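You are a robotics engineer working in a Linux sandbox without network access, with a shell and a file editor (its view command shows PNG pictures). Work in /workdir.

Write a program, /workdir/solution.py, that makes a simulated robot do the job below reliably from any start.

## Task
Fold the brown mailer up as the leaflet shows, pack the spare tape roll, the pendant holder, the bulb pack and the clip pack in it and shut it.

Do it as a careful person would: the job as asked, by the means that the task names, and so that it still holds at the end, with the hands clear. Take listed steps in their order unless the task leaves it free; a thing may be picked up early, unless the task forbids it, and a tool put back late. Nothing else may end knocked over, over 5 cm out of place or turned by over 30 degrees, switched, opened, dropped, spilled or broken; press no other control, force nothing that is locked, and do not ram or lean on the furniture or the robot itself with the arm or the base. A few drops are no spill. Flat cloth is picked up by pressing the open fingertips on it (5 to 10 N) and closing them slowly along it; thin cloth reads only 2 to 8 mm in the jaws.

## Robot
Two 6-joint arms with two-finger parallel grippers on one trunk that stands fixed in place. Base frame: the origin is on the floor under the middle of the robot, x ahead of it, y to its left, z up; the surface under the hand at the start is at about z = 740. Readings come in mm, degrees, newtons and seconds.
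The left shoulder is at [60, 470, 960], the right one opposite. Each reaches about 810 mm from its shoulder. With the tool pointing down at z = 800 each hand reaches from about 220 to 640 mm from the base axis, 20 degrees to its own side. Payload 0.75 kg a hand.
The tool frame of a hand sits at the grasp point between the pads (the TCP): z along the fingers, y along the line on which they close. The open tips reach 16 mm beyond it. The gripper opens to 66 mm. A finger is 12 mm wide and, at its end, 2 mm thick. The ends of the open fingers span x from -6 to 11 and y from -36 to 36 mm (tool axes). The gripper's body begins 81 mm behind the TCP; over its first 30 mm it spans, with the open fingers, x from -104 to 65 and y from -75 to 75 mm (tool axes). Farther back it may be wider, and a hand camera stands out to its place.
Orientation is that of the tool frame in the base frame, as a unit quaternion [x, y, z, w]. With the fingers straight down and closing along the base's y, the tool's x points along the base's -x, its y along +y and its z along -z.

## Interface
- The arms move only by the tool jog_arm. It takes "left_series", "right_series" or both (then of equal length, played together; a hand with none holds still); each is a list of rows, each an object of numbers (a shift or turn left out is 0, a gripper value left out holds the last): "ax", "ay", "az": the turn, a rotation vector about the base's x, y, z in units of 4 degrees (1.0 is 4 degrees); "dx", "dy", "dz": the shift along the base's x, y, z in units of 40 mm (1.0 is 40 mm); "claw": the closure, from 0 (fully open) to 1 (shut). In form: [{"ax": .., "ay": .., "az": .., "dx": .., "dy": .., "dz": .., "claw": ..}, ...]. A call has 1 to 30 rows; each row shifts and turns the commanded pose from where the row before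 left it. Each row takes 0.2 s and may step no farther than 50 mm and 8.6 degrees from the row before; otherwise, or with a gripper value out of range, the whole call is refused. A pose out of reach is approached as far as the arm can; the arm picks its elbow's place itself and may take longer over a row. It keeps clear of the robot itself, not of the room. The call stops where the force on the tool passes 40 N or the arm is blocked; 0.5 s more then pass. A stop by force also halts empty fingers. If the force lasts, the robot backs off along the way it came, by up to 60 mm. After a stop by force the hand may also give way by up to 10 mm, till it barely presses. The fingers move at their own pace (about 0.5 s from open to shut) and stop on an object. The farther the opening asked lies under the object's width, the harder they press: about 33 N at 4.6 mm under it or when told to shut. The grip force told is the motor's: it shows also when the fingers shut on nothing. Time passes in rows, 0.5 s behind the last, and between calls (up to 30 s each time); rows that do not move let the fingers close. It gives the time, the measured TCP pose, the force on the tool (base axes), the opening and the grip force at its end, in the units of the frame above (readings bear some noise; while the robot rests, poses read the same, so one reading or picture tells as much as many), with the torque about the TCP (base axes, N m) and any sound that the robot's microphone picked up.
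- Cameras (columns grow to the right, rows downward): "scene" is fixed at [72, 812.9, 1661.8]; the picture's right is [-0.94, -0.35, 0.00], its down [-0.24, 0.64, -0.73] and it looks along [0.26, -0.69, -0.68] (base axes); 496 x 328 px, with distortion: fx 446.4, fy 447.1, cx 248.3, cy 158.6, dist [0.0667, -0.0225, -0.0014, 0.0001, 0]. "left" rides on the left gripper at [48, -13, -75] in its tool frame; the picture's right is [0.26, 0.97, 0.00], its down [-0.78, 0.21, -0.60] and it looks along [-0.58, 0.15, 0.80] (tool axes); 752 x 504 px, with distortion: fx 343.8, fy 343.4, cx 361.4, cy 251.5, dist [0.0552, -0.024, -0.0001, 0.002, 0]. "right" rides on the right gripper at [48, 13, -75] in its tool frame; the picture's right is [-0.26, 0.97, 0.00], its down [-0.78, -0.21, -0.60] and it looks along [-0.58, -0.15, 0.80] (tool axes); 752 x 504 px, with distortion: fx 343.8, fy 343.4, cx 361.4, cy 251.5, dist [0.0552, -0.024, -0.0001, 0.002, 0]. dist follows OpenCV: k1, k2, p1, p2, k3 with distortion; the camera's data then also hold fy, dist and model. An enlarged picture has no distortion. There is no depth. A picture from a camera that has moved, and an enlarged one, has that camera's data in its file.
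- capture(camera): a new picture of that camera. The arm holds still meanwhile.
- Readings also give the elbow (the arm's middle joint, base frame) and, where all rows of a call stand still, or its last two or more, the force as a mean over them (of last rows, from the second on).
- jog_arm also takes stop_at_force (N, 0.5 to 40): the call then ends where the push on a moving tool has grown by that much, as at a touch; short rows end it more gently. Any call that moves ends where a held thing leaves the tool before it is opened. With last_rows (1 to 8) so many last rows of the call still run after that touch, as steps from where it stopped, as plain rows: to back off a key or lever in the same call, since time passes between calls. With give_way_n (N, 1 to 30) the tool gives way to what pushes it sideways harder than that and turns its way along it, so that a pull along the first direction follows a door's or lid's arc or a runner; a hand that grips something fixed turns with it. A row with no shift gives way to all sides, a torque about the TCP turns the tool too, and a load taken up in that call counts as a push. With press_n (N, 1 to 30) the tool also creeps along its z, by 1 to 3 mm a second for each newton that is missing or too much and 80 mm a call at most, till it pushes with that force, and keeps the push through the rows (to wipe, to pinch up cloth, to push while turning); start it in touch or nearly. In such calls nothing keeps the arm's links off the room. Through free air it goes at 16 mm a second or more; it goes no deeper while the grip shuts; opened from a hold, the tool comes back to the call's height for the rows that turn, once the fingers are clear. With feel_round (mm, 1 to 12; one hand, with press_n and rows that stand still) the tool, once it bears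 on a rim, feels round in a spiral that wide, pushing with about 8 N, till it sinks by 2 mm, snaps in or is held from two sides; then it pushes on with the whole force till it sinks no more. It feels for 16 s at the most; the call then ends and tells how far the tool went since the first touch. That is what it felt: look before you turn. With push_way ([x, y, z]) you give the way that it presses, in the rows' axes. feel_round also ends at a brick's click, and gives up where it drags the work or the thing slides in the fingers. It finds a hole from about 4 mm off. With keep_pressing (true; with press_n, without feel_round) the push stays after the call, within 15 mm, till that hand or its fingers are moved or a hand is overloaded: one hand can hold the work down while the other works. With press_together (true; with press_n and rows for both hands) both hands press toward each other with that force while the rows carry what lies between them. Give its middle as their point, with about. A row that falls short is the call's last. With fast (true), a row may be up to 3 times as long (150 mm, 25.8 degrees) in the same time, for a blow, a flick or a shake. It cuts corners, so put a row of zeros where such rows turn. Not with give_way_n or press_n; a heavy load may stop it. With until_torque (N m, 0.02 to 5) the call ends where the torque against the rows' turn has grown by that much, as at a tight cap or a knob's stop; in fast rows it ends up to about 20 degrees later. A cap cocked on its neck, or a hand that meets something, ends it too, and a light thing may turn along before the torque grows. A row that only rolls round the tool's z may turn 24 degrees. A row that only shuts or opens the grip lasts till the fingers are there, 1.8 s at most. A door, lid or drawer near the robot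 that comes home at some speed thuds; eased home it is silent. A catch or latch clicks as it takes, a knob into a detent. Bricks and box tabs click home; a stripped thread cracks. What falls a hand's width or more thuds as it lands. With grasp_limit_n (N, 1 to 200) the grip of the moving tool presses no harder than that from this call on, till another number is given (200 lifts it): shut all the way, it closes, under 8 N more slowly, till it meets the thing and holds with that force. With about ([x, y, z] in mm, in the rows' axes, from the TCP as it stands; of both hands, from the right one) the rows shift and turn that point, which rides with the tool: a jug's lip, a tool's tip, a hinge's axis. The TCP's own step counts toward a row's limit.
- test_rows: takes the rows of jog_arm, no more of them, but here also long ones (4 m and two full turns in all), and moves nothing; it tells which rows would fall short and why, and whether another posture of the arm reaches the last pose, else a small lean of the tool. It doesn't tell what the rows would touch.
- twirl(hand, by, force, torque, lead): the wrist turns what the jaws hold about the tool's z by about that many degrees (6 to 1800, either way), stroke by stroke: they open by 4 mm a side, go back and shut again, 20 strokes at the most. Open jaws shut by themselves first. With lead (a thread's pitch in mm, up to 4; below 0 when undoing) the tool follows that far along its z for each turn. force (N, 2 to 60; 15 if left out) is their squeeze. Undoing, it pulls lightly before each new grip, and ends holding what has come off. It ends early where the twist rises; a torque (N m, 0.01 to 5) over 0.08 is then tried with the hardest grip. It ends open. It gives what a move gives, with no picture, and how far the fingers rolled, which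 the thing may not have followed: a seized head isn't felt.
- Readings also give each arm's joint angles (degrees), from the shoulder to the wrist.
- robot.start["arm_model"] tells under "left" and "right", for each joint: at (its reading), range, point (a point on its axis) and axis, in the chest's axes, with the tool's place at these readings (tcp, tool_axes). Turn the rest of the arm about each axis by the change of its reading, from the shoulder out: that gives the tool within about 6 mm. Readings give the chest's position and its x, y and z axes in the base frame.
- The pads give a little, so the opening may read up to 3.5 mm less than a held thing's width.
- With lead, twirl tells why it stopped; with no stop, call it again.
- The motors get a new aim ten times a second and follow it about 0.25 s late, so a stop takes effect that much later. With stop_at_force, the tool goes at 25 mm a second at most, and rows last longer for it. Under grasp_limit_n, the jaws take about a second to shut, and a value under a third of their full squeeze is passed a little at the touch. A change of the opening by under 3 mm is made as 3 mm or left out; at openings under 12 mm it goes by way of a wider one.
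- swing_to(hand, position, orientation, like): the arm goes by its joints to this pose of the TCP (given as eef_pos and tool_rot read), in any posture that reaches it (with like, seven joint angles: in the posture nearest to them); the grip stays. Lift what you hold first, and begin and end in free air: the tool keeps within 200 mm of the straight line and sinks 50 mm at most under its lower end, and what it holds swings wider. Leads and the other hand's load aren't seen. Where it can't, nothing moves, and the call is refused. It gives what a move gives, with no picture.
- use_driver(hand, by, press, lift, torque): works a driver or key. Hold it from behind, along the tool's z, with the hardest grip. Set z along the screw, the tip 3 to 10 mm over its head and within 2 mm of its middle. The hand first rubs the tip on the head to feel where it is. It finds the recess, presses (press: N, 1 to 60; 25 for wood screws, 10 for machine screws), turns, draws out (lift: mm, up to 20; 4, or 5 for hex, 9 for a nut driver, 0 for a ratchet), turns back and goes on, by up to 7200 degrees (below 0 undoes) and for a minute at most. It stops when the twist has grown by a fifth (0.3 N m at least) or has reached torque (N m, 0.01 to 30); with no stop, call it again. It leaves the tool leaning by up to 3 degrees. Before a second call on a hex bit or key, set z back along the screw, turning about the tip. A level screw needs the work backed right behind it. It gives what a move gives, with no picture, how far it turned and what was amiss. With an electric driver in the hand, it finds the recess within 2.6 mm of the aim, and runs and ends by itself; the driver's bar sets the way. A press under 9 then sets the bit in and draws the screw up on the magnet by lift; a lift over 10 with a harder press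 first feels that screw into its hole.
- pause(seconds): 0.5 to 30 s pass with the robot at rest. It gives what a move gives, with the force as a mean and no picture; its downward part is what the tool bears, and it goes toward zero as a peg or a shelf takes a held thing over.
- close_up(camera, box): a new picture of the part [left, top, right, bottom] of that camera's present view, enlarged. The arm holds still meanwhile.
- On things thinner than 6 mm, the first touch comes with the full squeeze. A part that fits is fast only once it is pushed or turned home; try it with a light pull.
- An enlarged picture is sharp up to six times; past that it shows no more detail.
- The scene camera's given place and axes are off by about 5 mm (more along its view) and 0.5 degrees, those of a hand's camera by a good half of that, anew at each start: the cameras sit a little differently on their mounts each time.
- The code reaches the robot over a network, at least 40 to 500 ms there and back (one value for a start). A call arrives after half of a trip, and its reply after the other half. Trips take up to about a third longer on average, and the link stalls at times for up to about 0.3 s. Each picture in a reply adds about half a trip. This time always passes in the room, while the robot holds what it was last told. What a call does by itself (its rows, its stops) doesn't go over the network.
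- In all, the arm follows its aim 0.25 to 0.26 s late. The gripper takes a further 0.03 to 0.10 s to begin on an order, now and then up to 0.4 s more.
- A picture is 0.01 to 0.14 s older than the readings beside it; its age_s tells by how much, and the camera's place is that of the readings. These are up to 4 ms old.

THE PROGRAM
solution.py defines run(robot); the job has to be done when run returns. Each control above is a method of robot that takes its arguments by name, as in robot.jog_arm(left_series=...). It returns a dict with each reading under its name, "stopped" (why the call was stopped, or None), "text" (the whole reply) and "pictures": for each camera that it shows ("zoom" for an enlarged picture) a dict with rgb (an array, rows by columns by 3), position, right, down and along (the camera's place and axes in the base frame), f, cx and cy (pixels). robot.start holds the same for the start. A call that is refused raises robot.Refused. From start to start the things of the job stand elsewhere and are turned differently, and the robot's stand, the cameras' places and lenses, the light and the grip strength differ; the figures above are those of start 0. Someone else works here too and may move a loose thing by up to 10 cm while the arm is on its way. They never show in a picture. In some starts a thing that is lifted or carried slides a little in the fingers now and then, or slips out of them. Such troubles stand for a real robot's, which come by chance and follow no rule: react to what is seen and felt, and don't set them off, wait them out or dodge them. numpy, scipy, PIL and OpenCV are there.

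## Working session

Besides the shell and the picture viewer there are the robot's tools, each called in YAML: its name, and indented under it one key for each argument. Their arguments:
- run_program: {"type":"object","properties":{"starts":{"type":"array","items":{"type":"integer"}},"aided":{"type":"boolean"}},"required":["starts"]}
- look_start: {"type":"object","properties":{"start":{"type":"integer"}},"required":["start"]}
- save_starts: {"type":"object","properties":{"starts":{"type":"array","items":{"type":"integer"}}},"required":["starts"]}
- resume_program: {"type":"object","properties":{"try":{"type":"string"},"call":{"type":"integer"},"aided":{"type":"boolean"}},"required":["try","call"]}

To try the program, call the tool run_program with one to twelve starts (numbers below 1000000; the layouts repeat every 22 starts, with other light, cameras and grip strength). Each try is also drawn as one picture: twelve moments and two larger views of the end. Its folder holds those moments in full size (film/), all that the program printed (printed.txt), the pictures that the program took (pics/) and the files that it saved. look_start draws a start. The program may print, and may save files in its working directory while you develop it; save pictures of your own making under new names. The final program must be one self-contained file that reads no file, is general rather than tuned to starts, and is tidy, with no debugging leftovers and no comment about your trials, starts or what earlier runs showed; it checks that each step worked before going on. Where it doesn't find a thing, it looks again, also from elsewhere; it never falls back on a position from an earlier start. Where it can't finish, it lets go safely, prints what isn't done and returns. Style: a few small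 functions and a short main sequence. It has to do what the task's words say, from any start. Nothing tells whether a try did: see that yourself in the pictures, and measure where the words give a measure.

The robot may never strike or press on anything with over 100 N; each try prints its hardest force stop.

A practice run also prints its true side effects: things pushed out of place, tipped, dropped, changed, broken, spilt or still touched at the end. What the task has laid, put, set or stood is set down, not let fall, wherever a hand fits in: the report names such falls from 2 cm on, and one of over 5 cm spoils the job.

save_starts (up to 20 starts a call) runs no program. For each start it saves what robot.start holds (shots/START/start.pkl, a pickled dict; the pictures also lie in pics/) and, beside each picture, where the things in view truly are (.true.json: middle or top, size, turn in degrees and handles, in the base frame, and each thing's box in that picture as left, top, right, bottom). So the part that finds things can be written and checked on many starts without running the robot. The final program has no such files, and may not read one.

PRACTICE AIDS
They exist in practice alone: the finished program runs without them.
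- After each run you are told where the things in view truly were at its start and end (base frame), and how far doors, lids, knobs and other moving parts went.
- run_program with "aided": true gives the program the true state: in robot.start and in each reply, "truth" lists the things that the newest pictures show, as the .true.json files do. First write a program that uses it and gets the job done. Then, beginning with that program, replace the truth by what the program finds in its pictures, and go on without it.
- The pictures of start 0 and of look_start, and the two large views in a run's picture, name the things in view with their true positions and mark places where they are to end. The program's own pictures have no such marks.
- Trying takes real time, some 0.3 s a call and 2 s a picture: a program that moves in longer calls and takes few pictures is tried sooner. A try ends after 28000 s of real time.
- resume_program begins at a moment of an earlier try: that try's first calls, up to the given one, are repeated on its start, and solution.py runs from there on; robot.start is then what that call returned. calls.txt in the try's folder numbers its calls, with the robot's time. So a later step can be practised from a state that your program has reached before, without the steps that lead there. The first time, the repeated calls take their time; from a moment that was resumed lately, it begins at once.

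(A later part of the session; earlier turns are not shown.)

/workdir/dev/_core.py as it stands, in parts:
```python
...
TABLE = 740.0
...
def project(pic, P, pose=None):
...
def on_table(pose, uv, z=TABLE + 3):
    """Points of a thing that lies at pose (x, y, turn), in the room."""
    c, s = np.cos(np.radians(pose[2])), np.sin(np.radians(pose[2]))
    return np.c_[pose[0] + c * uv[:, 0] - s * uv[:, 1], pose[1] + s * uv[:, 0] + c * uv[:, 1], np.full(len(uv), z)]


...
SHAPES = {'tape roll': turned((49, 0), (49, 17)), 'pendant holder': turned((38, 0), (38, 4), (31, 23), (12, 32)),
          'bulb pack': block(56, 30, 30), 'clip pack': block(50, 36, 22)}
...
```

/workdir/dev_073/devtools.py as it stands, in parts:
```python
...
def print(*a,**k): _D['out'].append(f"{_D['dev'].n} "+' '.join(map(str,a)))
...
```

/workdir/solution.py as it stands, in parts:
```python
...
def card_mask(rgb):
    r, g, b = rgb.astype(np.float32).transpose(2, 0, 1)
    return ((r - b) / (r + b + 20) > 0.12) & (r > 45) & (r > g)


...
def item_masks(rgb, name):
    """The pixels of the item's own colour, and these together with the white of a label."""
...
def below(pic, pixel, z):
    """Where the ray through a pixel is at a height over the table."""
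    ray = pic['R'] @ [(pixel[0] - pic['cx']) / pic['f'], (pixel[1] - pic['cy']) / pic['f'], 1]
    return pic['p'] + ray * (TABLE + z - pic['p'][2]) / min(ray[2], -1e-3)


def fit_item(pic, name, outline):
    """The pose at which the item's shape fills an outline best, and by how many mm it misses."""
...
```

View /workdir/v/fail075.png

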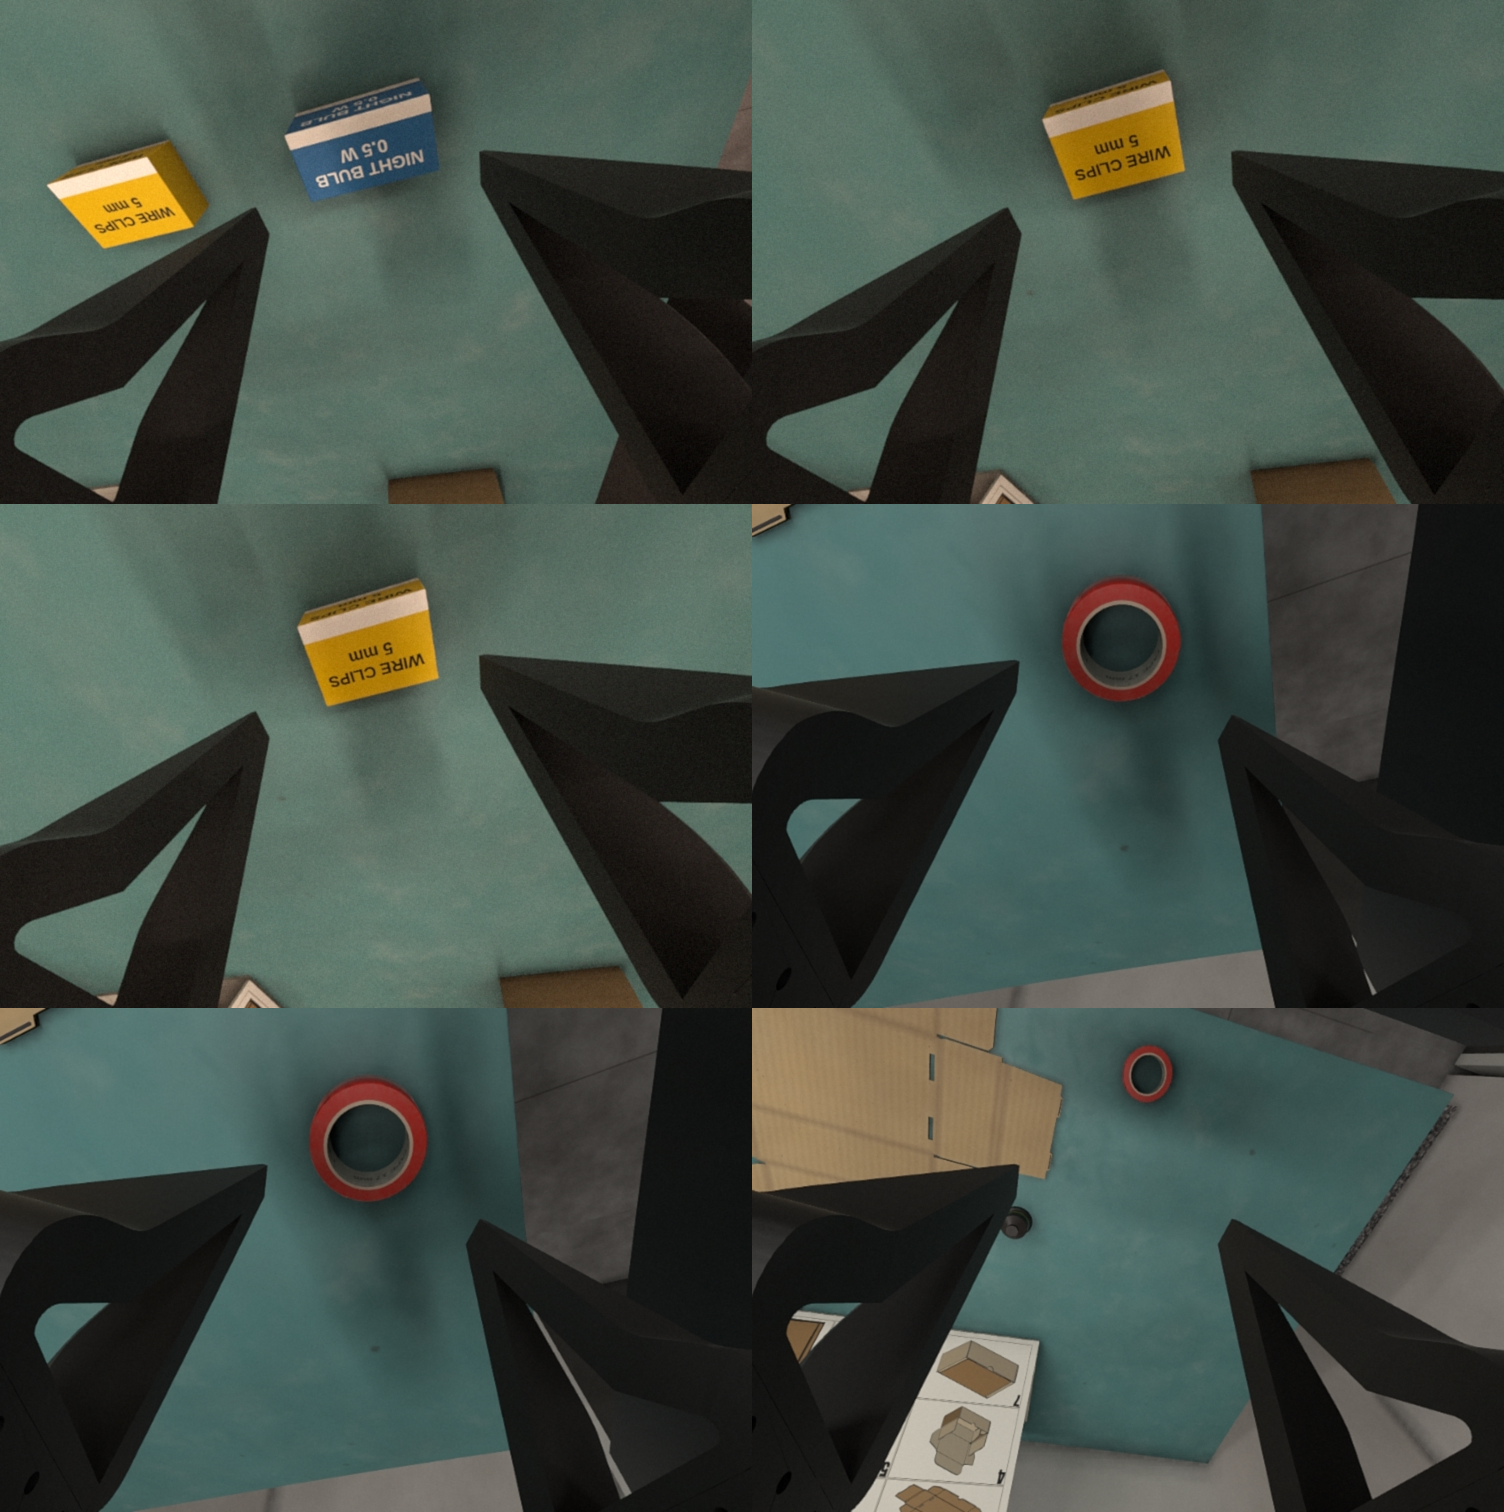

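```bash
cd /workdir; cat dev/track.py | sed -n 1,60p; cat dev/ti.py dev/ti2.py dev/ti3.py dev/devtools.py dev/mk.sh; ls runs/*/items.pkl | wc -l
```

```text
# ---------------------------------------------------------------- following the mailer in pictures

def panel_rims(step=5):
    """Points on the panels' rims (panel, u, v, outward normal), and a raster of each panel."""
    rims, rasters = [], np.zeros((len(PANELS), 600, 600), np.uint8)
    for k, (*_, outline) in enumerate(PANELS.values()):
        poly = np.float32(outline)
        cv2.fillPoly(rasters[k], [np.int32((poly[:, ::-1] + 300) * 16)], 1, shift=4)
        for a, b in zip(poly, np.roll(poly, -1, 0)):
            n = int(round(np.linalg.norm(b - a) / step))
            out = np.array([b[1] - a[1], a[0] - b[0]]) * np.sign(cv2.contourArea(poly, True))
            rims += [np.r_[k, a + (b - a) * (i + .5) / n, unit(out)] for i in range(n)]
    return np.array(rims), rasters


RIMS, RASTERS = panel_rims()


def warmth(rgb):
    """Above 0.12 on card, about 0 on grey and black things, below 0 on the table."""
    r, _, b = rgb.astype(np.float32).transpose(2, 0, 1)
    return (r - b) / (r + b + 20)


def prepare(pic):
    """Adds the filtered pictures that the edges of the card are looked for in."""
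    rgb = cv2.GaussianBlur(pic['rgb'].astype(np.float32), (0, 0), 0.8)
    warm = warmth(rgb)
    pic['maps'] = np.dstack([warm, rgb[..., 0] - rgb[..., 2], np.log(rgb[..., 0] + 8)])
    pic['card'] = cv2.resize(np.clip((warm - 0.05) / 0.1, -1, 1) * (np.abs(warm - 0.04) > 0.08), None, fx=.5, fy=.5)
    return pic


def stacked(box):
    return (np.array(part) for part in zip(*box.frames().values()))


def first_hit(R, t, eye, points):
    """The panel that each ray from eye through a point meets first (-1: none), and where (1: at the point)."""
    origin, rays = np.einsum('kj,kji->ki', eye - t, R)[:, None], (points - eye) @ R
    s = -origin[..., 2] / (rays[..., 2] + 1e-9)
    at = np.clip(origin[..., :2] + s[..., None] * rays[..., :2] + 300.5, 0, 599).astype(int)
    s = np.where((RASTERS[np.arange(len(R))[:, None], at[..., 0], at[..., 1]] > 0) & (s > 0), s, 99)
    return np.where(s.min(0) < 99, s.argmin(0), -1), s.min(0)


def visible_edges(box, pic):
    """The rim points that show as edges: panel, place on it, pixel, normal, and whether the table lies beyond."""
    R, t = stacked(box)
    k = RIMS[:, 0].astype(int)
    place, out, normal = np.c_[RIMS[:, 1:3], 0 * k], np.einsum('nij,nj->ni', R[k, :, :2], RIMS[:, 3:]), R[k, :, 2]
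    mid = np.einsum('nij,nj->ni', R[k], place) + t[k]
    across = np.cross(np.cross(normal, out), mid - pic['p'])
    across *= (np.sign((across * out).sum(1)) / np.linalg.norm(across, axis=1))[:, None]
    place[:, 2] = 1.5 * np.sign((across * normal).sum(1))
    rim = mid + normal * place[:, 2:]
    beyond, depth = first_hit(R, t, pic['p'], np.vstack([mid - out, rim + 3 * across]))
    beyond, pixel = beyond[len(k):], project(pic, rim)
import sys; sys.path.insert(0,'/workdir/dev')
from vt import *
import json
np.set_printoptions(precision=1,suppress=True)
for s in map(int,sys.argv[1:]):
    d=pickle.load(open(f'/workdir/shots/{s}/start.pkl','rb')); out=[]
    for cam in ('scene','left','right'):
        pic=dict(d['pictures'][cam]); pic['p']=pic['position']; pic['R']=np.c_[pic['right'],pic['down'],pic['along']]
        T={t['name'].replace('spare ',''):t for t in json.load(open(f'/workdir/shots/{s}/pics/000_{cam}.true.json'))['things']}
        if cam=='scene':
            t=time.time(); b=find_blank(pic); m=T.get('brown mailer')
            out.append(f"blank {None if b is None else (b.pose-[*m['centre'][:2],m['yaw']+90] if m else b.pose)} {time.time()-t:.1f}s")
        for n in SHAPES:
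            p=find_item(pic,n); t=T.get(n)
            if t and 'box' in t or p is not None:
                out.append(f"{cam[0]}{n[:1]}:"+('MISS' if p is None else f'?{p}' if not t else f"{np.hypot(*(p[:2]-t['centre'][:2])):.0f}"+(f"/{(p[2]-t['yaw']+90)%180-90:.0f}" if 'pack' in n else '')))
    print(s,*out)
import sys; sys.path.insert(0,'/workdir/dev')
from vt import *
from mont import montage
np.set_printoptions(precision=1,suppress=True)
ims=[];L=[]
for a in sys.argv[2:]:
    s,*ns=a.split(':')
    for n,name,pic,p,t in pickle.load(open(f'/workdir/runs/{sys.argv[1]}_start{s}/items.pkl','rb')):
        if str(n) in ns and f'{s}:{n}' not in L:
            im=pic['rgb'][...,::-1].copy(); ims.append(im); L.append(f'{s}:{n}')
cv2.imwrite('/workdir/v/a.png',montage(ims,3,0.6,L))
"""re-run find_item on logged pictures; list misses of items that lie clear in the upper picture, and false finds"""
import sys; sys.path.insert(0,'/workdir/dev')
from vt import *
np.set_printoptions(precision=1,suppress=True); ok=0; bad=[]
for f in sorted(glob.glob(f'/workdir/runs/{sys.argv[1]}*/items.pkl')):
    for n,name,pic,p0,t in pickle.load(open(f,'rb')):
        p=find_item(pic,name); tag=f"{f.split('start')[1].split('/')[0]}:{n}{name[0]}"
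        if p is not None and (not t or np.hypot(*(p[:2]-t['centre'][:2]))>11): bad.append(f'FALSE {tag} {p}')
        elif p is None and t and 'box' in t:
            l,tp,r,b=t['box']
            if l>3 and tp>3 and r<748 and (b<135 or (l>255 and r<465 and b<330)): bad.append(f'miss {tag}')
        else: ok+=p is not None
print(ok,bad)


# ---------------------------------------------------------------- development only
import os, traceback, io, sys, pickle, builtins, time
np.set_printoptions(precision=1, suppress=True, linewidth=200)
_L = {'back wall':(56.5,0),'front wall':(-56.5,0),'left outer wall':(0,93.3),'right outer wall':(0,-93.3)}
_N = {'back wall':'back','front wall':'front','lid':'lid','tuck flap':'tuck'}
for _s in ('left','right'):
    for _a,_b in (('outer wall','outer'),('wall top','top'),('inner wall','inner'),('back ear','bear'),('front ear','fear'),('lid wing','wing')):
        _N[f'{_s} {_a}']=_b+_s[0].upper()
_D={'out':[],'dev':None,'depth':0,'places':None,'T':{}}
def print(*a,**k): _D['out'].append(f"{_D['dev'].n} "+' '.join(map(str,a)))
class Dev:
    def __init__(s, robot):
        s.r=robot; s.start=robot.start; s.Refused=robot.Refused; s.n=0; s.truth=robot.start.get('truth',[]); s.log=[]
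    def __getattr__(s,k):
        def f(**a):
            out=getattr(s.r,k)(**a); s.n+=1
            if 'truth' in out: s.truth=out['truth']; _D['T'].update({t['name']:t for t in s.truth})
            fr=[f'{f.name}:{f.lineno}' for f in traceback.extract_stack() if f.filename==main.__code__.co_filename and f.name not in('f','call','play','run','main','<lambda>','<listcomp>','<genexpr>','until','observe_')][-4:]
            rig=_D.get('rig'); tips={a.name:(*a.pose(a.goal),a.push.copy()) for a in rig.arms} if rig else None
            s.log.append((s.n,k,a,dict({x:y for x,y in out.items() if x not in('pictures','text')},where=fr,goal=tips)))
            if out.get('stopped') and 'left the tool' not in out['stopped']: print('  !stopped',fr,out['stopped'][:70])
            if out.get('heard'): print('  !heard',fr[-2:],out['heard'])
            return out
        return f
def tpose(T):
    A=[];B=[];y0=None
    for t in T:
        n=t['name'][13:]
        if 'pivot' in t and n in _L: A.append(_L[n]);B.append(t['pivot'][:2])
        if t['name']=='brown mailer': A.append((0,0));B.append(t['centre'][:2]);y0=t['yaw']+90;c0=t['centre'][:2]
    if y0 is None: return np.zeros(3)
    A=np.array(A,float);B=np.array(B)
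    return least_squares(lambda x:np.r_[(on_table(x,A)[:,:2]-B).ravel(),x[2]-y0],[*c0,y0]).x
def ckpt(rig,box):
    r=rig.robot
    pickle.dump((r.n,rig.clicks,box.__dict__,_D['places'],[{k:(v.__dict__ if isinstance(v,Chain) else v) for k,v in a.__dict__.items()} for a in rig.arms]),open(f'ck_{r.n}.pkl','wb'))
def restore(robot,path):
    n,clicks,b,places,arms=pickle.load(open(path,'rb')); rig=Rig.__new__(Rig); rig.robot=robot; rig.clicks=clicks; robot.n=n; rig.arms=[]
    for s in arms:
        a=Arm.__new__(Arm); a.source=None; a.letter='RL'[s['side']>0]; a.__dict__.update(s)
        for k in('nominal','true'): c=Chain.__new__(Chain); c.__dict__.update(s[k]); setattr(a,k,c)
        rig.arms.append(a)
    rig.left,rig.right=rig.working=rig.arms; box=Mailer(b['pose'],b['angles']); _D.update(places=places,rig=rig,box=box); return rig,box,places
_observe,_track,_find_item,_fit_arm,_calibrate,_clear,_run,_init=observe,track,find_item,fit_arm,calibrate,clear_table,run,Rig.__init__
def _init2(s,robot): _init(s,robot); _D['rig']=s
Rig.__init__=_init2
def track(box,pics,**ranges):
    before=(box.pose.copy(),dict(box.angles)); t0=time.time(); n=_track(box,pics,**ranges); T=list(_D['T'].values())
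    seen={_N[t['name'][13:]]:t['now'] for t in T if 'now' in t}; tp=tpose(T); _D['box']=box
    pickle.dump(dict(pics=[{k:v for k,v in p.items() if k not in('maps','card')} for p in pics],before=before,pose=tp,angles={**box.angles,**seen},seen=seen,ranges=ranges,est=(box.pose.copy(),dict(box.angles))),open(f"sync_{_D['dev'].n}.pkl",'wb'))
    fr=[f.name for f in traceback.extract_stack() if f.name not in('track','observe','until','<lambda>')][-1]
    show=lambda k,a: f"{k}={a:.0f}"+(f"({seen[k]:.0f})" if k in seen and abs(seen[k]-a)>2.5 else '' if k in seen else '?')
    print(fr,len(pics),n,np.round(box.pose).astype(int),'e',box.pose-tp if T else '',*[show(k,a) for k,a in box.angles.items() if k in ranges or abs(a-before[1][k])>4 or abs(a-seen.get(k,a))>4.5])
    return n
def observe(rig,box,*arms,**ranges):
    _D['T']={}; pics=_observe(rig,box,*arms,**ranges)
    if not arms: ckpt(rig,box)
    return pics
def find_item(pic,name):
    p=_find_item(pic,name); t=[t for t in _D['dev'].truth if t['name'].endswith(name)]; t=t[0] if t else None
    _D.setdefault('items',[]).append((_D['dev'].n,name,{k:v for k,v in pic.items() if k not in('maps','card')},p,t))
    if p is not None or t: print('item',name,p,'e',np.r_[p[:2]-t['centre'][:2],((p[2]-t['yaw']+90)%180-90)*('pack' in name)] if t and p is not None else t and t['centre'])
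    return p
def fit_arm(arm,views): _D['fit']=(len(views),_fit_arm(arm,views)); _D['views'+arm.name]=views; return _D['fit'][1]
def calibrate(rig,arm,box): _D['fit']=None; ok=_calibrate(rig,arm,box); print('cal',arm.name,ok,_D['fit'],arm.true.err); return ok
def clear_table(rig): _D['places']=_clear(rig); return _D['places']
def main(robot): _run(robot)
def run(robot):
    dev=_D['dev']=Dev(robot)
    try: main(dev)
    except Exception: print('CRASH',[f'{f.name}:{f.lineno}' for f in traceback.extract_tb(sys.exc_info()[2])][1:],traceback.format_exc().splitlines()[-1][:150])
    pickle.dump(dev.log,open('log.pkl','wb')); pickle.dump(_D.get('items',[]),open('items.pkl','wb')); open('dev.txt','w').write('\n'.join(_D['out'])+'\n'); builtins.print(_D['out'][-1][:150])
# sh dev/mk.sh [expN]: dev build (expN defines main(robot)); sh dev/mk.sh final: the program itself
cd /workdir; F="base arm model mailer cal track items steps lid carry main"
cat $(for f in $F; do echo dev/$f.py; done) > dev/_core.py
grep -v '# dev$' dev/_core.py > solution.py; cp dev/_core.py dev/_dry.py
if [ "$1" != final ]; then for o in solution.py dev/_dry.py; do cat dev/devtools.py $(for f in "$@"; do echo dev/$f.py; done) >> $o; done; fi
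python3 -c "
import runpy; runpy.run_path('solution.py')"
76
```

```bash
cd /workdir; cat > /tmp/d1.py <<'E'
import sys, json; sys.path.insert(0,'.')
from solution import *
from PIL import Image
def load(f):
    j=json.load(open(f+'.json')); pic=dict(j); pic['rgb']=np.array(Image.open(f+'.png').convert('RGB'))
    pic['p']=np.array(j['position']); pic['R']=np.column_stack([j['right'],j['down'],j['along']]); return pic
def diag(f,name):
    pic=load('runs/'+f); own,mask=item_masks(pic['rgb'],name); print(f,name)
    for outline in cv2.findContours(mask, cv2.RETR_EXTERNAL, cv2.CHAIN_APPROX_NONE)[0]:
        (x, y, w, h), outline = cv2.boundingRect(outline), outline[:, 0].astype(float)
        p = below(pic, outline.mean(0), 15)
        size = max(w, h) * np.linalg.norm(p - pic['p']) / pic['f']
        if 25 < size < 130:
            pose, miss = fit_item(pic, name, outline)
            patch = pic['rgb'][max(y - 6, 0):y + h + 6, max(x - 6, 0):x + w + 6]
            ground = (patch[..., 1] > 1.1 * patch[..., 0]) | card_mask(patch)
            ring=np.r_[patch[0], patch[-1], patch[:, 0], patch[:, -1]].astype(float)
            print('  ',(x,y,w,h),np.round(pose),'size %.0f own %.2f miss %.2f ground %.2f'%(size,own[y:y+h,x:x+w].mean(),miss,np.r_[ground[0], ground[-1], ground[:, 0], ground[:, -1]].mean()),np.median(ring,0), np.percentile(ring[:,1]/ring[:,0],[10,50,90]).round(2))
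diag('075_start218/pics/871_right','bulb pack');diag('075_start218/pics/934_right','clip pack');diag('075_start218/pics/969_right','clip pack')
for f in ('048_left','058_left','080_left'): diag('075_start221/pics/'+f,'pendant holder')
E
python3 /tmp/d1.py
```

```text
075_start218/pics/871_right bulb pack
   (47, 160, 104, 39) [ 502. -470.   38.] size 60 own 0.00 miss 24.34 ground 0.98 [114.  117.   51.5] [0.73 0.78 1.27]
   (284, 83, 154, 118) [ 372. -460.   -7.] size 69 own 0.35 miss 1.57 ground 0.99 [73. 88. 78.] [1.15 1.2  1.27]
075_start218/pics/934_right clip pack
   (298, 103, 134, 96) [ 487. -451.   -7.] size 60 own 0.61 miss 4.53 ground 0.95 [78.  88.  76.5] [0.86 1.18 1.23]
   (294, 73, 122, 44) [ 485. -460.   -6.] size 51 own 0.23 miss 18.66 ground 0.94 [66. 77. 58.] [0.71 1.14 1.23]
075_start218/pics/969_right clip pack
   (305, 107, 133, 95) [ 487. -450.   -6.] size 60 own 0.62 miss 4.49 ground 0.96 [ 89. 100.  87.] [0.86 1.17 1.22]
   (301, 77, 121, 43) [ 485. -460.   -6.] size 51 own 0.23 miss 18.45 ground 0.94 [75. 88. 66.] [0.72 1.14 1.22]
075_start221/pics/048_left pendant holder
   (368, 350, 40, 34) [ 836. -498.  -16.] size 121 own 0.69 miss 43.07 ground 0.49 [ 94. 110. 105.] [0.96 1.03 1.44]
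   (711, 107, 41, 24) [686. 238.  -7.] size 58 own 0.05 miss 19.98 ground 0.52 [69.  99.  95.5] [0.97 1.29 1.46]
   (553, 0, 58, 50) [480. 209. -17.] size 61 own 0.69 miss 3.00 ground 0.96 [ 73. 102.  98.] [1.31 1.39 1.42]
075_start221/pics/058_left pendant holder
   (379, 47, 31, 39) [ 287.  329. -125.] size 45 own 0.13 miss 2.28 ground 0.94 [97.  50.  47.5] [0.34 0.48 1.4 ]
   (382, 37, 41, 59) [284. 338.  17.] size 68 own 0.10 miss 6.78 ground 0.99 [52. 70. 67.] [0.48 1.4  1.47]
   (546, 0, 74, 25) [196. 486.  -0.] size 98 own 0.13 miss 15.85 ground 0.01 [66. 63. 60.] [0.95 0.97 0.98]
075_start221/pics/080_left pendant holder
   (381, 48, 31, 38) [287. 330. -61.] size 43 own 0.13 miss 2.27 ground 0.92 [113.  55.  51.] [0.35 0.45 1.4 ]
   (384, 38, 39, 59) [ 286.  338. -207.] size 68 own 0.10 miss 6.46 ground 0.99 [57.  77.5 74. ] [0.54 1.4  1.46]
   (544, 0, 78, 26) [197. 486.  -1.] size 103 own 0.11 miss 16.80 ground 0.00 [71. 69. 66.] [0.95 0.96 0.99]
```

```bash
cd /workdir; cat dev/vt.py; sed -n 60,180p dev/track.py; grep -n "def card_mask" -A8 dev/cal.py; ls shots | tr '\n' ' '; du -sh runs; df -h . | tail -1; nproc
```

```text
"""vision test helpers"""
import sys,glob,pickle,time,numpy as np,cv2
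G={'__name__':'sol'}
for f in 'base arm model mailer cal track items steps lid carry main'.split():
    exec(compile(open(f'/workdir/dev/{f}.py').read(),f+'.py','exec'),G)
globals().update({k:v for k,v in G.items() if not k.startswith('__')})
def syncs(pat='*'):
    return sorted(glob.glob(f'/workdir/runs/{pat}/sync_*.pkl'),key=lambda f:(f.split('/')[-2],int(f.split('_')[-1][:-4])))
def overlay(pic,box,col=(0,255,255),im=None,sc=1):
    im=cv2.resize(pic['rgb'][...,::-1],None,fx=sc,fy=sc) if im is None else im; F=box.frames()
    for n,p in PANELS.items():
        P=np.c_[np.array(p[3]),np.zeros(len(p[3]))]@F[n][0].T+F[n][1]
        cv2.polylines(im,[np.int32(((project(pic,P)+.5)*sc-.5)*16)],True,col,1,cv2.LINE_AA,4)
    return im
def mk(d):
    b=Mailer(d['pose']); b.angles.update(d['angles']); return b
    beyond, pixel = beyond[len(k):], project(pic, rim)
    way = (project(pic, rim + np.cross(normal, out)) - pixel)[:, ::-1] * [1, -1]
    length = np.linalg.norm(way, axis=1) * np.linalg.norm(rim - pic['p'], axis=1) / pic['f']
    outwards = np.sign(((project(pic, rim + across) - pixel) * way).sum(1))
    way *= (outwards / (np.linalg.norm(way, axis=1) + 1e-9))[:, None]
    ok = (depth.reshape(2, -1).min(0) > 0.985) & (length > 0.35)
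    ok &= (beyond < 0) | (np.abs((R[beyond, :, 2] * normal).sum(1)) < 0.8)
    ok &= (pixel > 4).all(1) & (pixel < np.array(pic['rgb'].shape[1::-1]) - 5).all(1)
    ok &= (rim - pic['p']) @ pic['R'][:, 2] > 0.55 * np.linalg.norm(rim - pic['p'], axis=1)
    return k[ok], place[ok], pixel[ok], way[ok], beyond[ok] < 0


def edge_strength(pic, pixel, way, outer, radius):
    """How much like the expected edge the picture looks, at steps of half a pixel along each normal."""
    s = np.arange(-radius - 2, radius + 2.1, 0.5)
    at = np.float32(pixel[:, None] + s[None, :, None] * way[:, None])
    samples = cv2.remap(pic['maps'], at, None, cv2.INTER_LINEAR, borderMode=cv2.BORDER_REPLICATE)
    warm, red, light = samples.transpose(2, 0, 1)
    slope = red[:, 2:-6] - red[:, 6:-2]
    to_table = np.clip((warm[:, :-8] - warm[:, 8:] - 0.2) / 0.08, 0, 1) * (warm[:, 8:] < -0.04)
    on_card = np.minimum(warm[:, :-8], warm[:, 8:]) > 0.1
    return s[4:-4], np.where(outer[:, None], to_table * slope / (np.abs(slope) + 20),
                             on_card * np.tanh(np.abs(light[:, 2:-6] - light[:, 6:-2]) / 0.35))


def match_edges(box, pic, radius):
    """The visible rim points and the pixels at which the picture shows them."""
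    k, place, pixel, way, outer = visible_edges(box, pic)
    if len(k) == 0:
        return k, place, pixel, way, outer
    s, strength = edge_strength(pic, pixel, way, outer, radius)
    i, j = np.arange(len(k)), np.argmax(strength * (1 - 0.3 * np.abs(s) / radius), 1)
    a, b, c = (strength[i, np.clip(j + d, 0, len(s) - 1)] for d in (-1, 0, 1))
    shift = s[j] + 0.25 * np.clip((a - c) / np.minimum(a - 2 * b + c, -1e-6), -2, 2)
    ok = (b > 0.25) & (outer | (radius < 6))
    return k[ok], place[ok], (pixel + shift[:, None] * way)[ok], way[ok], outer[ok]


def overlap(box, pics):
    """How well the mailer's shadow in the pictures covers card and spares the table, in pixels."""
    total = 0
    polys = [np.c_[PANELS[name][3]] @ R[:, :2].T + t for name, (R, t) in box.frames().items()]
    for pic in pics:
        mask = np.zeros(pic['card'].shape, np.uint8)
        for poly in np.split(project(pic, np.vstack(polys)), np.cumsum([len(p) for p in polys])[:-1]):
            cv2.fillPoly(mask, [np.int32(poly * 8 - 4)], 1, shift=4)
        total += 4 * pic['card'][mask > 0].sum()
    return total


def agreement(box, pics):
    """The overlap, plus a reward for edges that lie where the pictures show some."""
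    total = overlap(box, pics)
    for pic in pics:
        _, _, pixel, way, outer = visible_edges(box, pic)
        if len(outer):
            total += 40 * (edge_strength(pic, pixel, way, outer, 1.5)[1].max(1) - 0.3).sum()
    return total


def find_pose(box, pics, steps=(24, 12, 6, 3)):
    """Shifts and turns the model till it overlaps the card best."""
    best = overlap(box, pics)
    for step in steps:
        for _ in range(8):
            tried = [box.moved(way * step) for way in np.vstack([np.diag([1, 1, .4]), -np.diag([1, 1, .4])])]
            scores = [overlap(other, pics) for other in tried]
            if max(scores) <= best:
                break
            best, box.pose = max(scores), tried[np.argmax(scores)].pose


def find_angles(box, pics, ranges):
    """Tries each crease through its range."""
    for name, (low, high) in ranges.items():
        score = lambda a: agreement(box.moved(0, **{name: a}), pics) - abs(a - box.angles[name])
        box.angles[name] = max(np.arange(low, high + 1, 1.5 if name in ('back', 'lid') else 3), key=score)


def refine(box, pics, loose, radii):
    """Fits pose and creases to the edges; gives how many rim points lie on an edge."""
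    names = list(PANELS)[1:]
    first = np.r_[box.pose, [box.angles[n] for n in names]]
    spread = np.r_[30, 30, 10, [8 if n in loose else 0.6 if abs(box.angles[n]) < 3 else 1.5 for n in names]]
    x = first.copy()

    def misses(x, matches):
        R, t = stacked(Mailer(x[:3], dict(zip(names, x[3:]))))
        return np.concatenate([((project(pic, np.einsum('nij,nj->ni', R[k], place) + t[k]) - seen) * way).sum(1)
                               for pic, (k, place, seen, way, _) in zip(pics, matches)])

    for radius in radii:
        matches = [match_edges(box, pic, radius) for pic in pics]
        miss = misses(x, matches)
        J = np.column_stack([(misses(x + d, matches) - miss) * 10 for d in np.eye(len(x)) / 10])
        trust, step = np.concatenate([np.where(m[4], 0.3, 0.1) for m in matches]), np.zeros(len(x))
        for _ in range(5):
            w = trust / (1 + ((miss + J @ step) / max(1, radius / 4)) ** 2)
            prior = spread ** -2. / (1 + ((x + step - first) / spread / 3) ** 2)
            step = -np.linalg.solve(J.T @ (J * w[:, None]) + np.diag(prior), J.T @ (w * miss) + prior * (x - first))
        x += step
        box.pose = x[:3].copy()
        box.angles.update(zip(names, x[3:]))
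    return (np.abs(miss + J @ step) < 1.5).sum()


def track(box, pics, **ranges):
    """Updates the model from pictures; the creases named may be anywhere in their ranges."""
    find_pose(box, pics)
    refine(box, pics, (), (8, 5))
    if ranges:
        for _ in range(2):
            find_angles(box, pics, ranges)
            find_pose(box, pics, (6, 3))
            refine(box, pics, ranges, (8, 5, 4))
        find_angles(box, pics, ranges)
    return refine(box, pics, ranges, (3, 3, 3))
35:def card_mask(rgb):
36-    r, g, b = rgb.astype(np.float32).transpose(2, 0, 1)
37-    return ((r - b) / (r + b + 20) > 0.12) & (r > 45) & (r > g)
38-
39-
40-def shifted(pic, x):
41-    return pic['p'] + x[:3], rotv(x[3:] / 300) @ pic['R']
42-
43-
0 1 10 11 12 13 14 15 16 17 18 19 2 20 21 3 4 5 6 7 8 9 11G	runs
/dev/vda        252G   13G   69G  16% /
2
```

```bash
cd /workdir; sed -n 625,663p runs/075_start219/calls.txt | tr '\n' ';'; python3 - <<'E'
from PIL import Image
fs=['075_start219/pics/637_left.png','075_start219/pics/640_right.png','075_start219/pics/669_right.png','075_start219/pics/687_left.png','075_start219/pics/690_right.png','075_start219/pics/811_right.png']
W=Image.new('RGB',(752*3,504*2))
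for i,f in enumerate(fs):
    W.paste(Image.open('runs/'+f).convert('RGB'),(752*(i%3),504*(i//3)))
W.resize((1692,756)).save('v/fail219.png')
E
```

```text
625 963.0 s jog_arm;626 965.0 s jog_arm;627 966.8 s swing_to;628 968.2 s jog_arm;629 969.7 s swing_to;630 969.8 s capture;631 970.8 s jog_arm;632 972.3 s swing_to;633 972.3 s capture;634 973.9 s swing_to;635 975.4 s swing_to;636 980.0 s jog_arm;637 981.8 s swing_to;638 983.4 s jog_arm;639 984.5 s jog_arm;640 985.7 s jog_arm;641 986.9 s jog_arm;642 988.2 s jog_arm;643 989.8 s jog_arm;644 990.8 s jog_arm;645 993.1 s swing_to;646 994.9 s jog_arm;647 997.9 s jog_arm;648 999.5 s jog_arm;649 1000.4 s swing_to;650 1001.4 s jog_arm;651 1003.3 s jog_arm;652 1005.3 s swing_to;653 1006.0 s swing_to;654 1007.2 s jog_arm;655 1009.2 s jog_arm;656 1011.0 s swing_to;657 1012.6 s jog_arm;658 1014.1 s swing_to;659 1014.1 s capture;660 1015.5 s jog_arm;661 1017.0 s swing_to;662 1017.0 s capture;663 1018.5 s swing_to;
```

View /workdir/v/fail219.png

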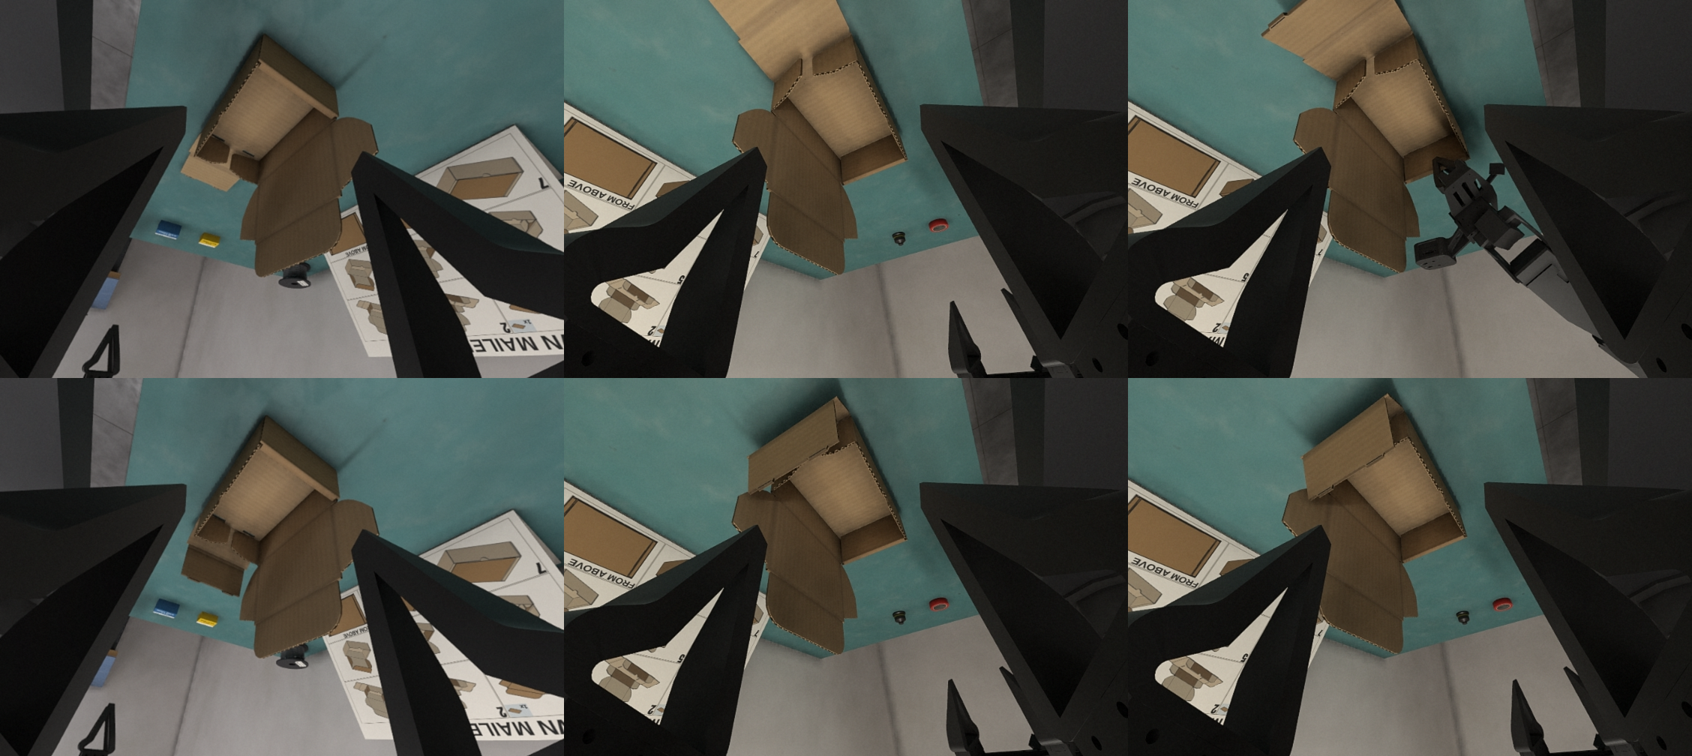

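save_starts:
  starts: [1000,1001,1002,1003,1004,1005,1006,1007,1008,1009,1010,1011,1012,1013,1014,1015,1016,1017,1018,1019]

```text
shots/1000: start.pkl, pics/000_scene.true.json, pics/000_right.true.json, pics/000_left.true.json
shots/1001: start.pkl, pics/000_scene.true.json, pics/000_right.true.json, pics/000_left.true.json
shots/1002: start.pkl, pics/000_scene.true.json, pics/000_right.true.json, pics/000_left.true.json
shots/1003: start.pkl, pics/000_scene.true.json, pics/000_right.true.json, pics/000_left.true.json
shots/1004: start.pkl, pics/000_scene.true.json, pics/000_right.true.json, pics/000_left.true.json
shots/1005: start.pkl, pics/000_scene.true.json, pics/000_right.true.json, pics/000_left.true.json
shots/1006: start.pkl, pics/000_scene.true.json, pics/000_right.true.json, pics/000_left.true.json
shots/1007: start.pkl, pics/000_scene.true.json, pics/000_right.true.json, pics/000_left.true.json
shots/1008: start.pkl, pics/000_scene.true.json, pics/000_right.true.json, pics/000_left.true.json
shots/1009: start.pkl, pics/000_scene.true.json, pics/000_right.true.json, pics/000_left.true.json
shots/1010: start.pkl, pics/000_scene.true.json, pics/000_right.true.json, pics/000_left.true.json
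shots/1011: start.pkl, pics/000_scene.true.json, pics/000_right.true.json, pics/000_left.true.json
shots/1012: start.pkl, pics/000_scene.true.json, pics/000_right.true.json, pics/000_left.true.json
shots/1013: start.pkl, pics/000_scene.true.json, pics/000_right.true.json, pics/000_left.true.json
shots/1014: start.pkl, pics/000_scene.true.json, pics/000_right.true.json, pics/000_left.true.json
shots/1015: start.pkl, pics/000_scene.true.json, pics/000_right.true.json, pics/000_left.true.json
shots/1016: start.pkl, pics/000_scene.true.json, pics/000_right.true.json, pics/000_left.true.json
shots/1017: start.pkl, pics/000_scene.true.json, pics/000_right.true.json, pics/000_left.true.json
shots/1018: start.pkl, pics/000_scene.true.json, pics/000_right.true.json, pics/000_left.true.json
shots/1019: start.pkl, pics/000_scene.true.json, pics/000_right.true.json, pics/000_left.true.json
```

```bash
cd /workdir; python3 - <<'E'
import pickle,glob,json
f=sorted(glob.glob('runs/*/items.pkl')); print(f[0],f[-1])
d=pickle.load(open(f[-1],'rb')); print(len(d)); print(d[0][0],d[0][1],d[0][2].keys(),d[0][3],d[0][4]); print([(x[0],x[1][0],x[3] is not None) for x in d])
print(json.load(open('shots/3/pics/000_left.true.json'))['things'][-2:])
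E
```

```text
runs/064_start0/items.pkl runs/073_start131/items.pkl
14
51 tape roll dict_keys(['position', 'right', 'down', 'along', 'f', 'cx', 'cy', 'fy', 'dist', 'model', 'age_s', 'rgb', 'q', 'on_tool', 'p', 'R']) [367.23670291 327.38781758 -13.43725389] {'name': 'spare tape roll', 'centre': [372.0, 321.0, 748.0], 'size': [49.0, 49.0, 17.0], 'yaw': 73.0, 'tilt': 0, 'foot_top_z': [740.0, 757.0]}
[(51, 't', True), (51, 'p', True), (51, 'b', False), (51, 'c', False), (55, 'b', True), (55, 'c', True), (59, 't', True), (72, 'p', True), (86, 'b', True), (98, 'c', True), (703, 't', True), (731, 'p', True), (762, 'b', True), (790, 'c', True)]
[{'name': 'brown mailer right inner wall', 'centre': [276.0, -221.0, 741.0], 'handles': [[269.0, -241.0, 741.0]], 'moves': 'turns', 'axis': [-0.94, 0.34, 0.0], 'pivot': [285.0, -195.0, 741.0], 'now': 0.0, 'shut_open': [90.0, 0.0]}, {'name': 'brown mailer left inner wall', 'centre': [402.0, 130.0, 741.0], 'handles': [[409.0, 149.0, 741.0]], 'moves': 'turns', 'axis': [0.94, -0.34, 0.0], 'pivot': [392.0, 103.0, 741.0], 'now': 0.0, 'shut_open': [90.0, 0.0], 'box': [351, 66, 461, 193]}]
```

```bash
cd /workdir; cat > dev/ids.py <<'E'
"""data set for the item finder: (tag, pic, {name: truth or None}, calibrated)"""
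import sys; sys.path.insert(0,'/workdir/dev')
from vt import *
import json
from PIL import Image
def logged():
    for f in sorted(glob.glob('/workdir/runs/*/items.pkl')):
        by={}
        for n,name,pic,p0,t in pickle.load(open(f,'rb')): by.setdefault(n,(pic,{}))[1][name]=t
        for n,(pic,T) in by.items(): yield f"{f.split('/')[-2]}:{n}",pic,T
def shots():
    for s in sorted(os.listdir('/workdir/shots'),key=int):
        d=pickle.load(open(f'/workdir/shots/{s}/start.pkl','rb'))
        for cam in ('left','right'):
            pic=dict(d['pictures'][cam]); pic['p']=np.array(pic['position']); pic['R']=np.c_[pic['right'],pic['down'],pic['along']]
            T={t['name'].replace('spare ',''):t for t in json.load(open(f'/workdir/shots/{s}/pics/000_{cam}.true.json'))['things']}
            yield f'shot{s}:{cam}',pic,{n:T.get(n) for n in SHAPES}
def load(f):
    j=json.load(open(f+'.json')); pic=dict(j); pic['rgb']=np.array(Image.open(f+'.png').convert('RGB'))
    pic['p']=np.array(j['position']); pic['R']=np.column_stack([j['right'],j['down'],j['along']]); return pic
def hull(pic,name,t):
    shape=SHAPES[name]; P=on_table([*t['centre'][:2],t['yaw']],shape,TABLE)+shape*Z
    return cv2.convexHull(np.float32(project(pic,P)))[:,0]
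import os
E
cat > /tmp/d2.py <<'E'
import sys; sys.path.insert(0,'/workdir/dev')
from ids import *
import matplotlib; matplotlib.use('Agg'); import matplotlib.pyplot as plt
rows=[]
for src in (logged(),shots()):
  for tag,pic,T in src:
    rgb=pic['rgb'].astype(np.float32); r,g,b=rgb.transpose(2,0,1); m=(g>1.12*r)&(g>45)&(b>0.75*g)&(b<1.2*g)
    rows.append((*np.median(rgb[m],0),m.mean()))
a=np.array(rows); print(len(a)); 
for n,v in (('r/g',a[:,0]/a[:,1]),('b/g',a[:,2]/a[:,1]),('g',a[:,1]),('frac',a[:,3])): print(n,np.percentile(v,[0,1,10,50,90,99,100]).round(2))
E
python3 /tmp/d2.py
```

```text
Traceback (most recent call last):
  File "/tmp/d2.py", line 3, in <module>
    import matplotlib; matplotlib.use('Agg'); import matplotlib.pyplot as plt
    ^^^^^^^^^^^^^^^^^
ModuleNotFoundError: No module named 'matplotlib'
```

```bash
cd /workdir; sed -i '/matplotlib/d' /tmp/d2.py; python3 /tmp/d2.py; cat > /tmp/d3.py <<'E'
import sys; sys.path.insert(0,'/workdir/dev')
from ids import *
tiles={n:[] for n in SHAPES}; seen=set()
for tag,pic,T in logged():
    for n,t in T.items():
        if t and t.get('tilt',0)<5:
            h=hull(pic,n,t); x,y,w,hh=cv2.boundingRect(h)
            key=(tag.split(':')[0][4:],n)
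            if x>8 and y>8 and x+w<744 and y+hh<300 and w>70 and key not in seen:
                seen.add(key); c=np.array([x+w/2,y+hh/2]); s=max(w,hh)*1.3
                M=np.array([[80/s,0,40-c[0]*80/s],[0,80/s,40-c[1]*80/s]]); tiles[n].append(cv2.warpAffine(cv2.GaussianBlur(pic['rgb'],(0,0),.6)[...,::-1],M,(80,80)))
ims=[]
for n,t in tiles.items():
    t=t[:60]; t+= [0*t[0]]*(-len(t)%20); ims+=[np.hstack(t[i:i+20]) for i in range(0,len(t),20)]
cv2.imwrite('v/a.png',np.vstack(ims))
E
python3 /tmp/d3.py
```

```text
861
r/g [0.64 0.67 0.68 0.71 0.74 0.76 0.77]
b/g [0.91 0.92 0.94 0.97 0.99 1.03 1.04]
g [ 80.   88.   94.  109.  122.  132.4 149. ]
frac [0.27 0.31 0.35 0.59 0.68 0.72 0.73]
```

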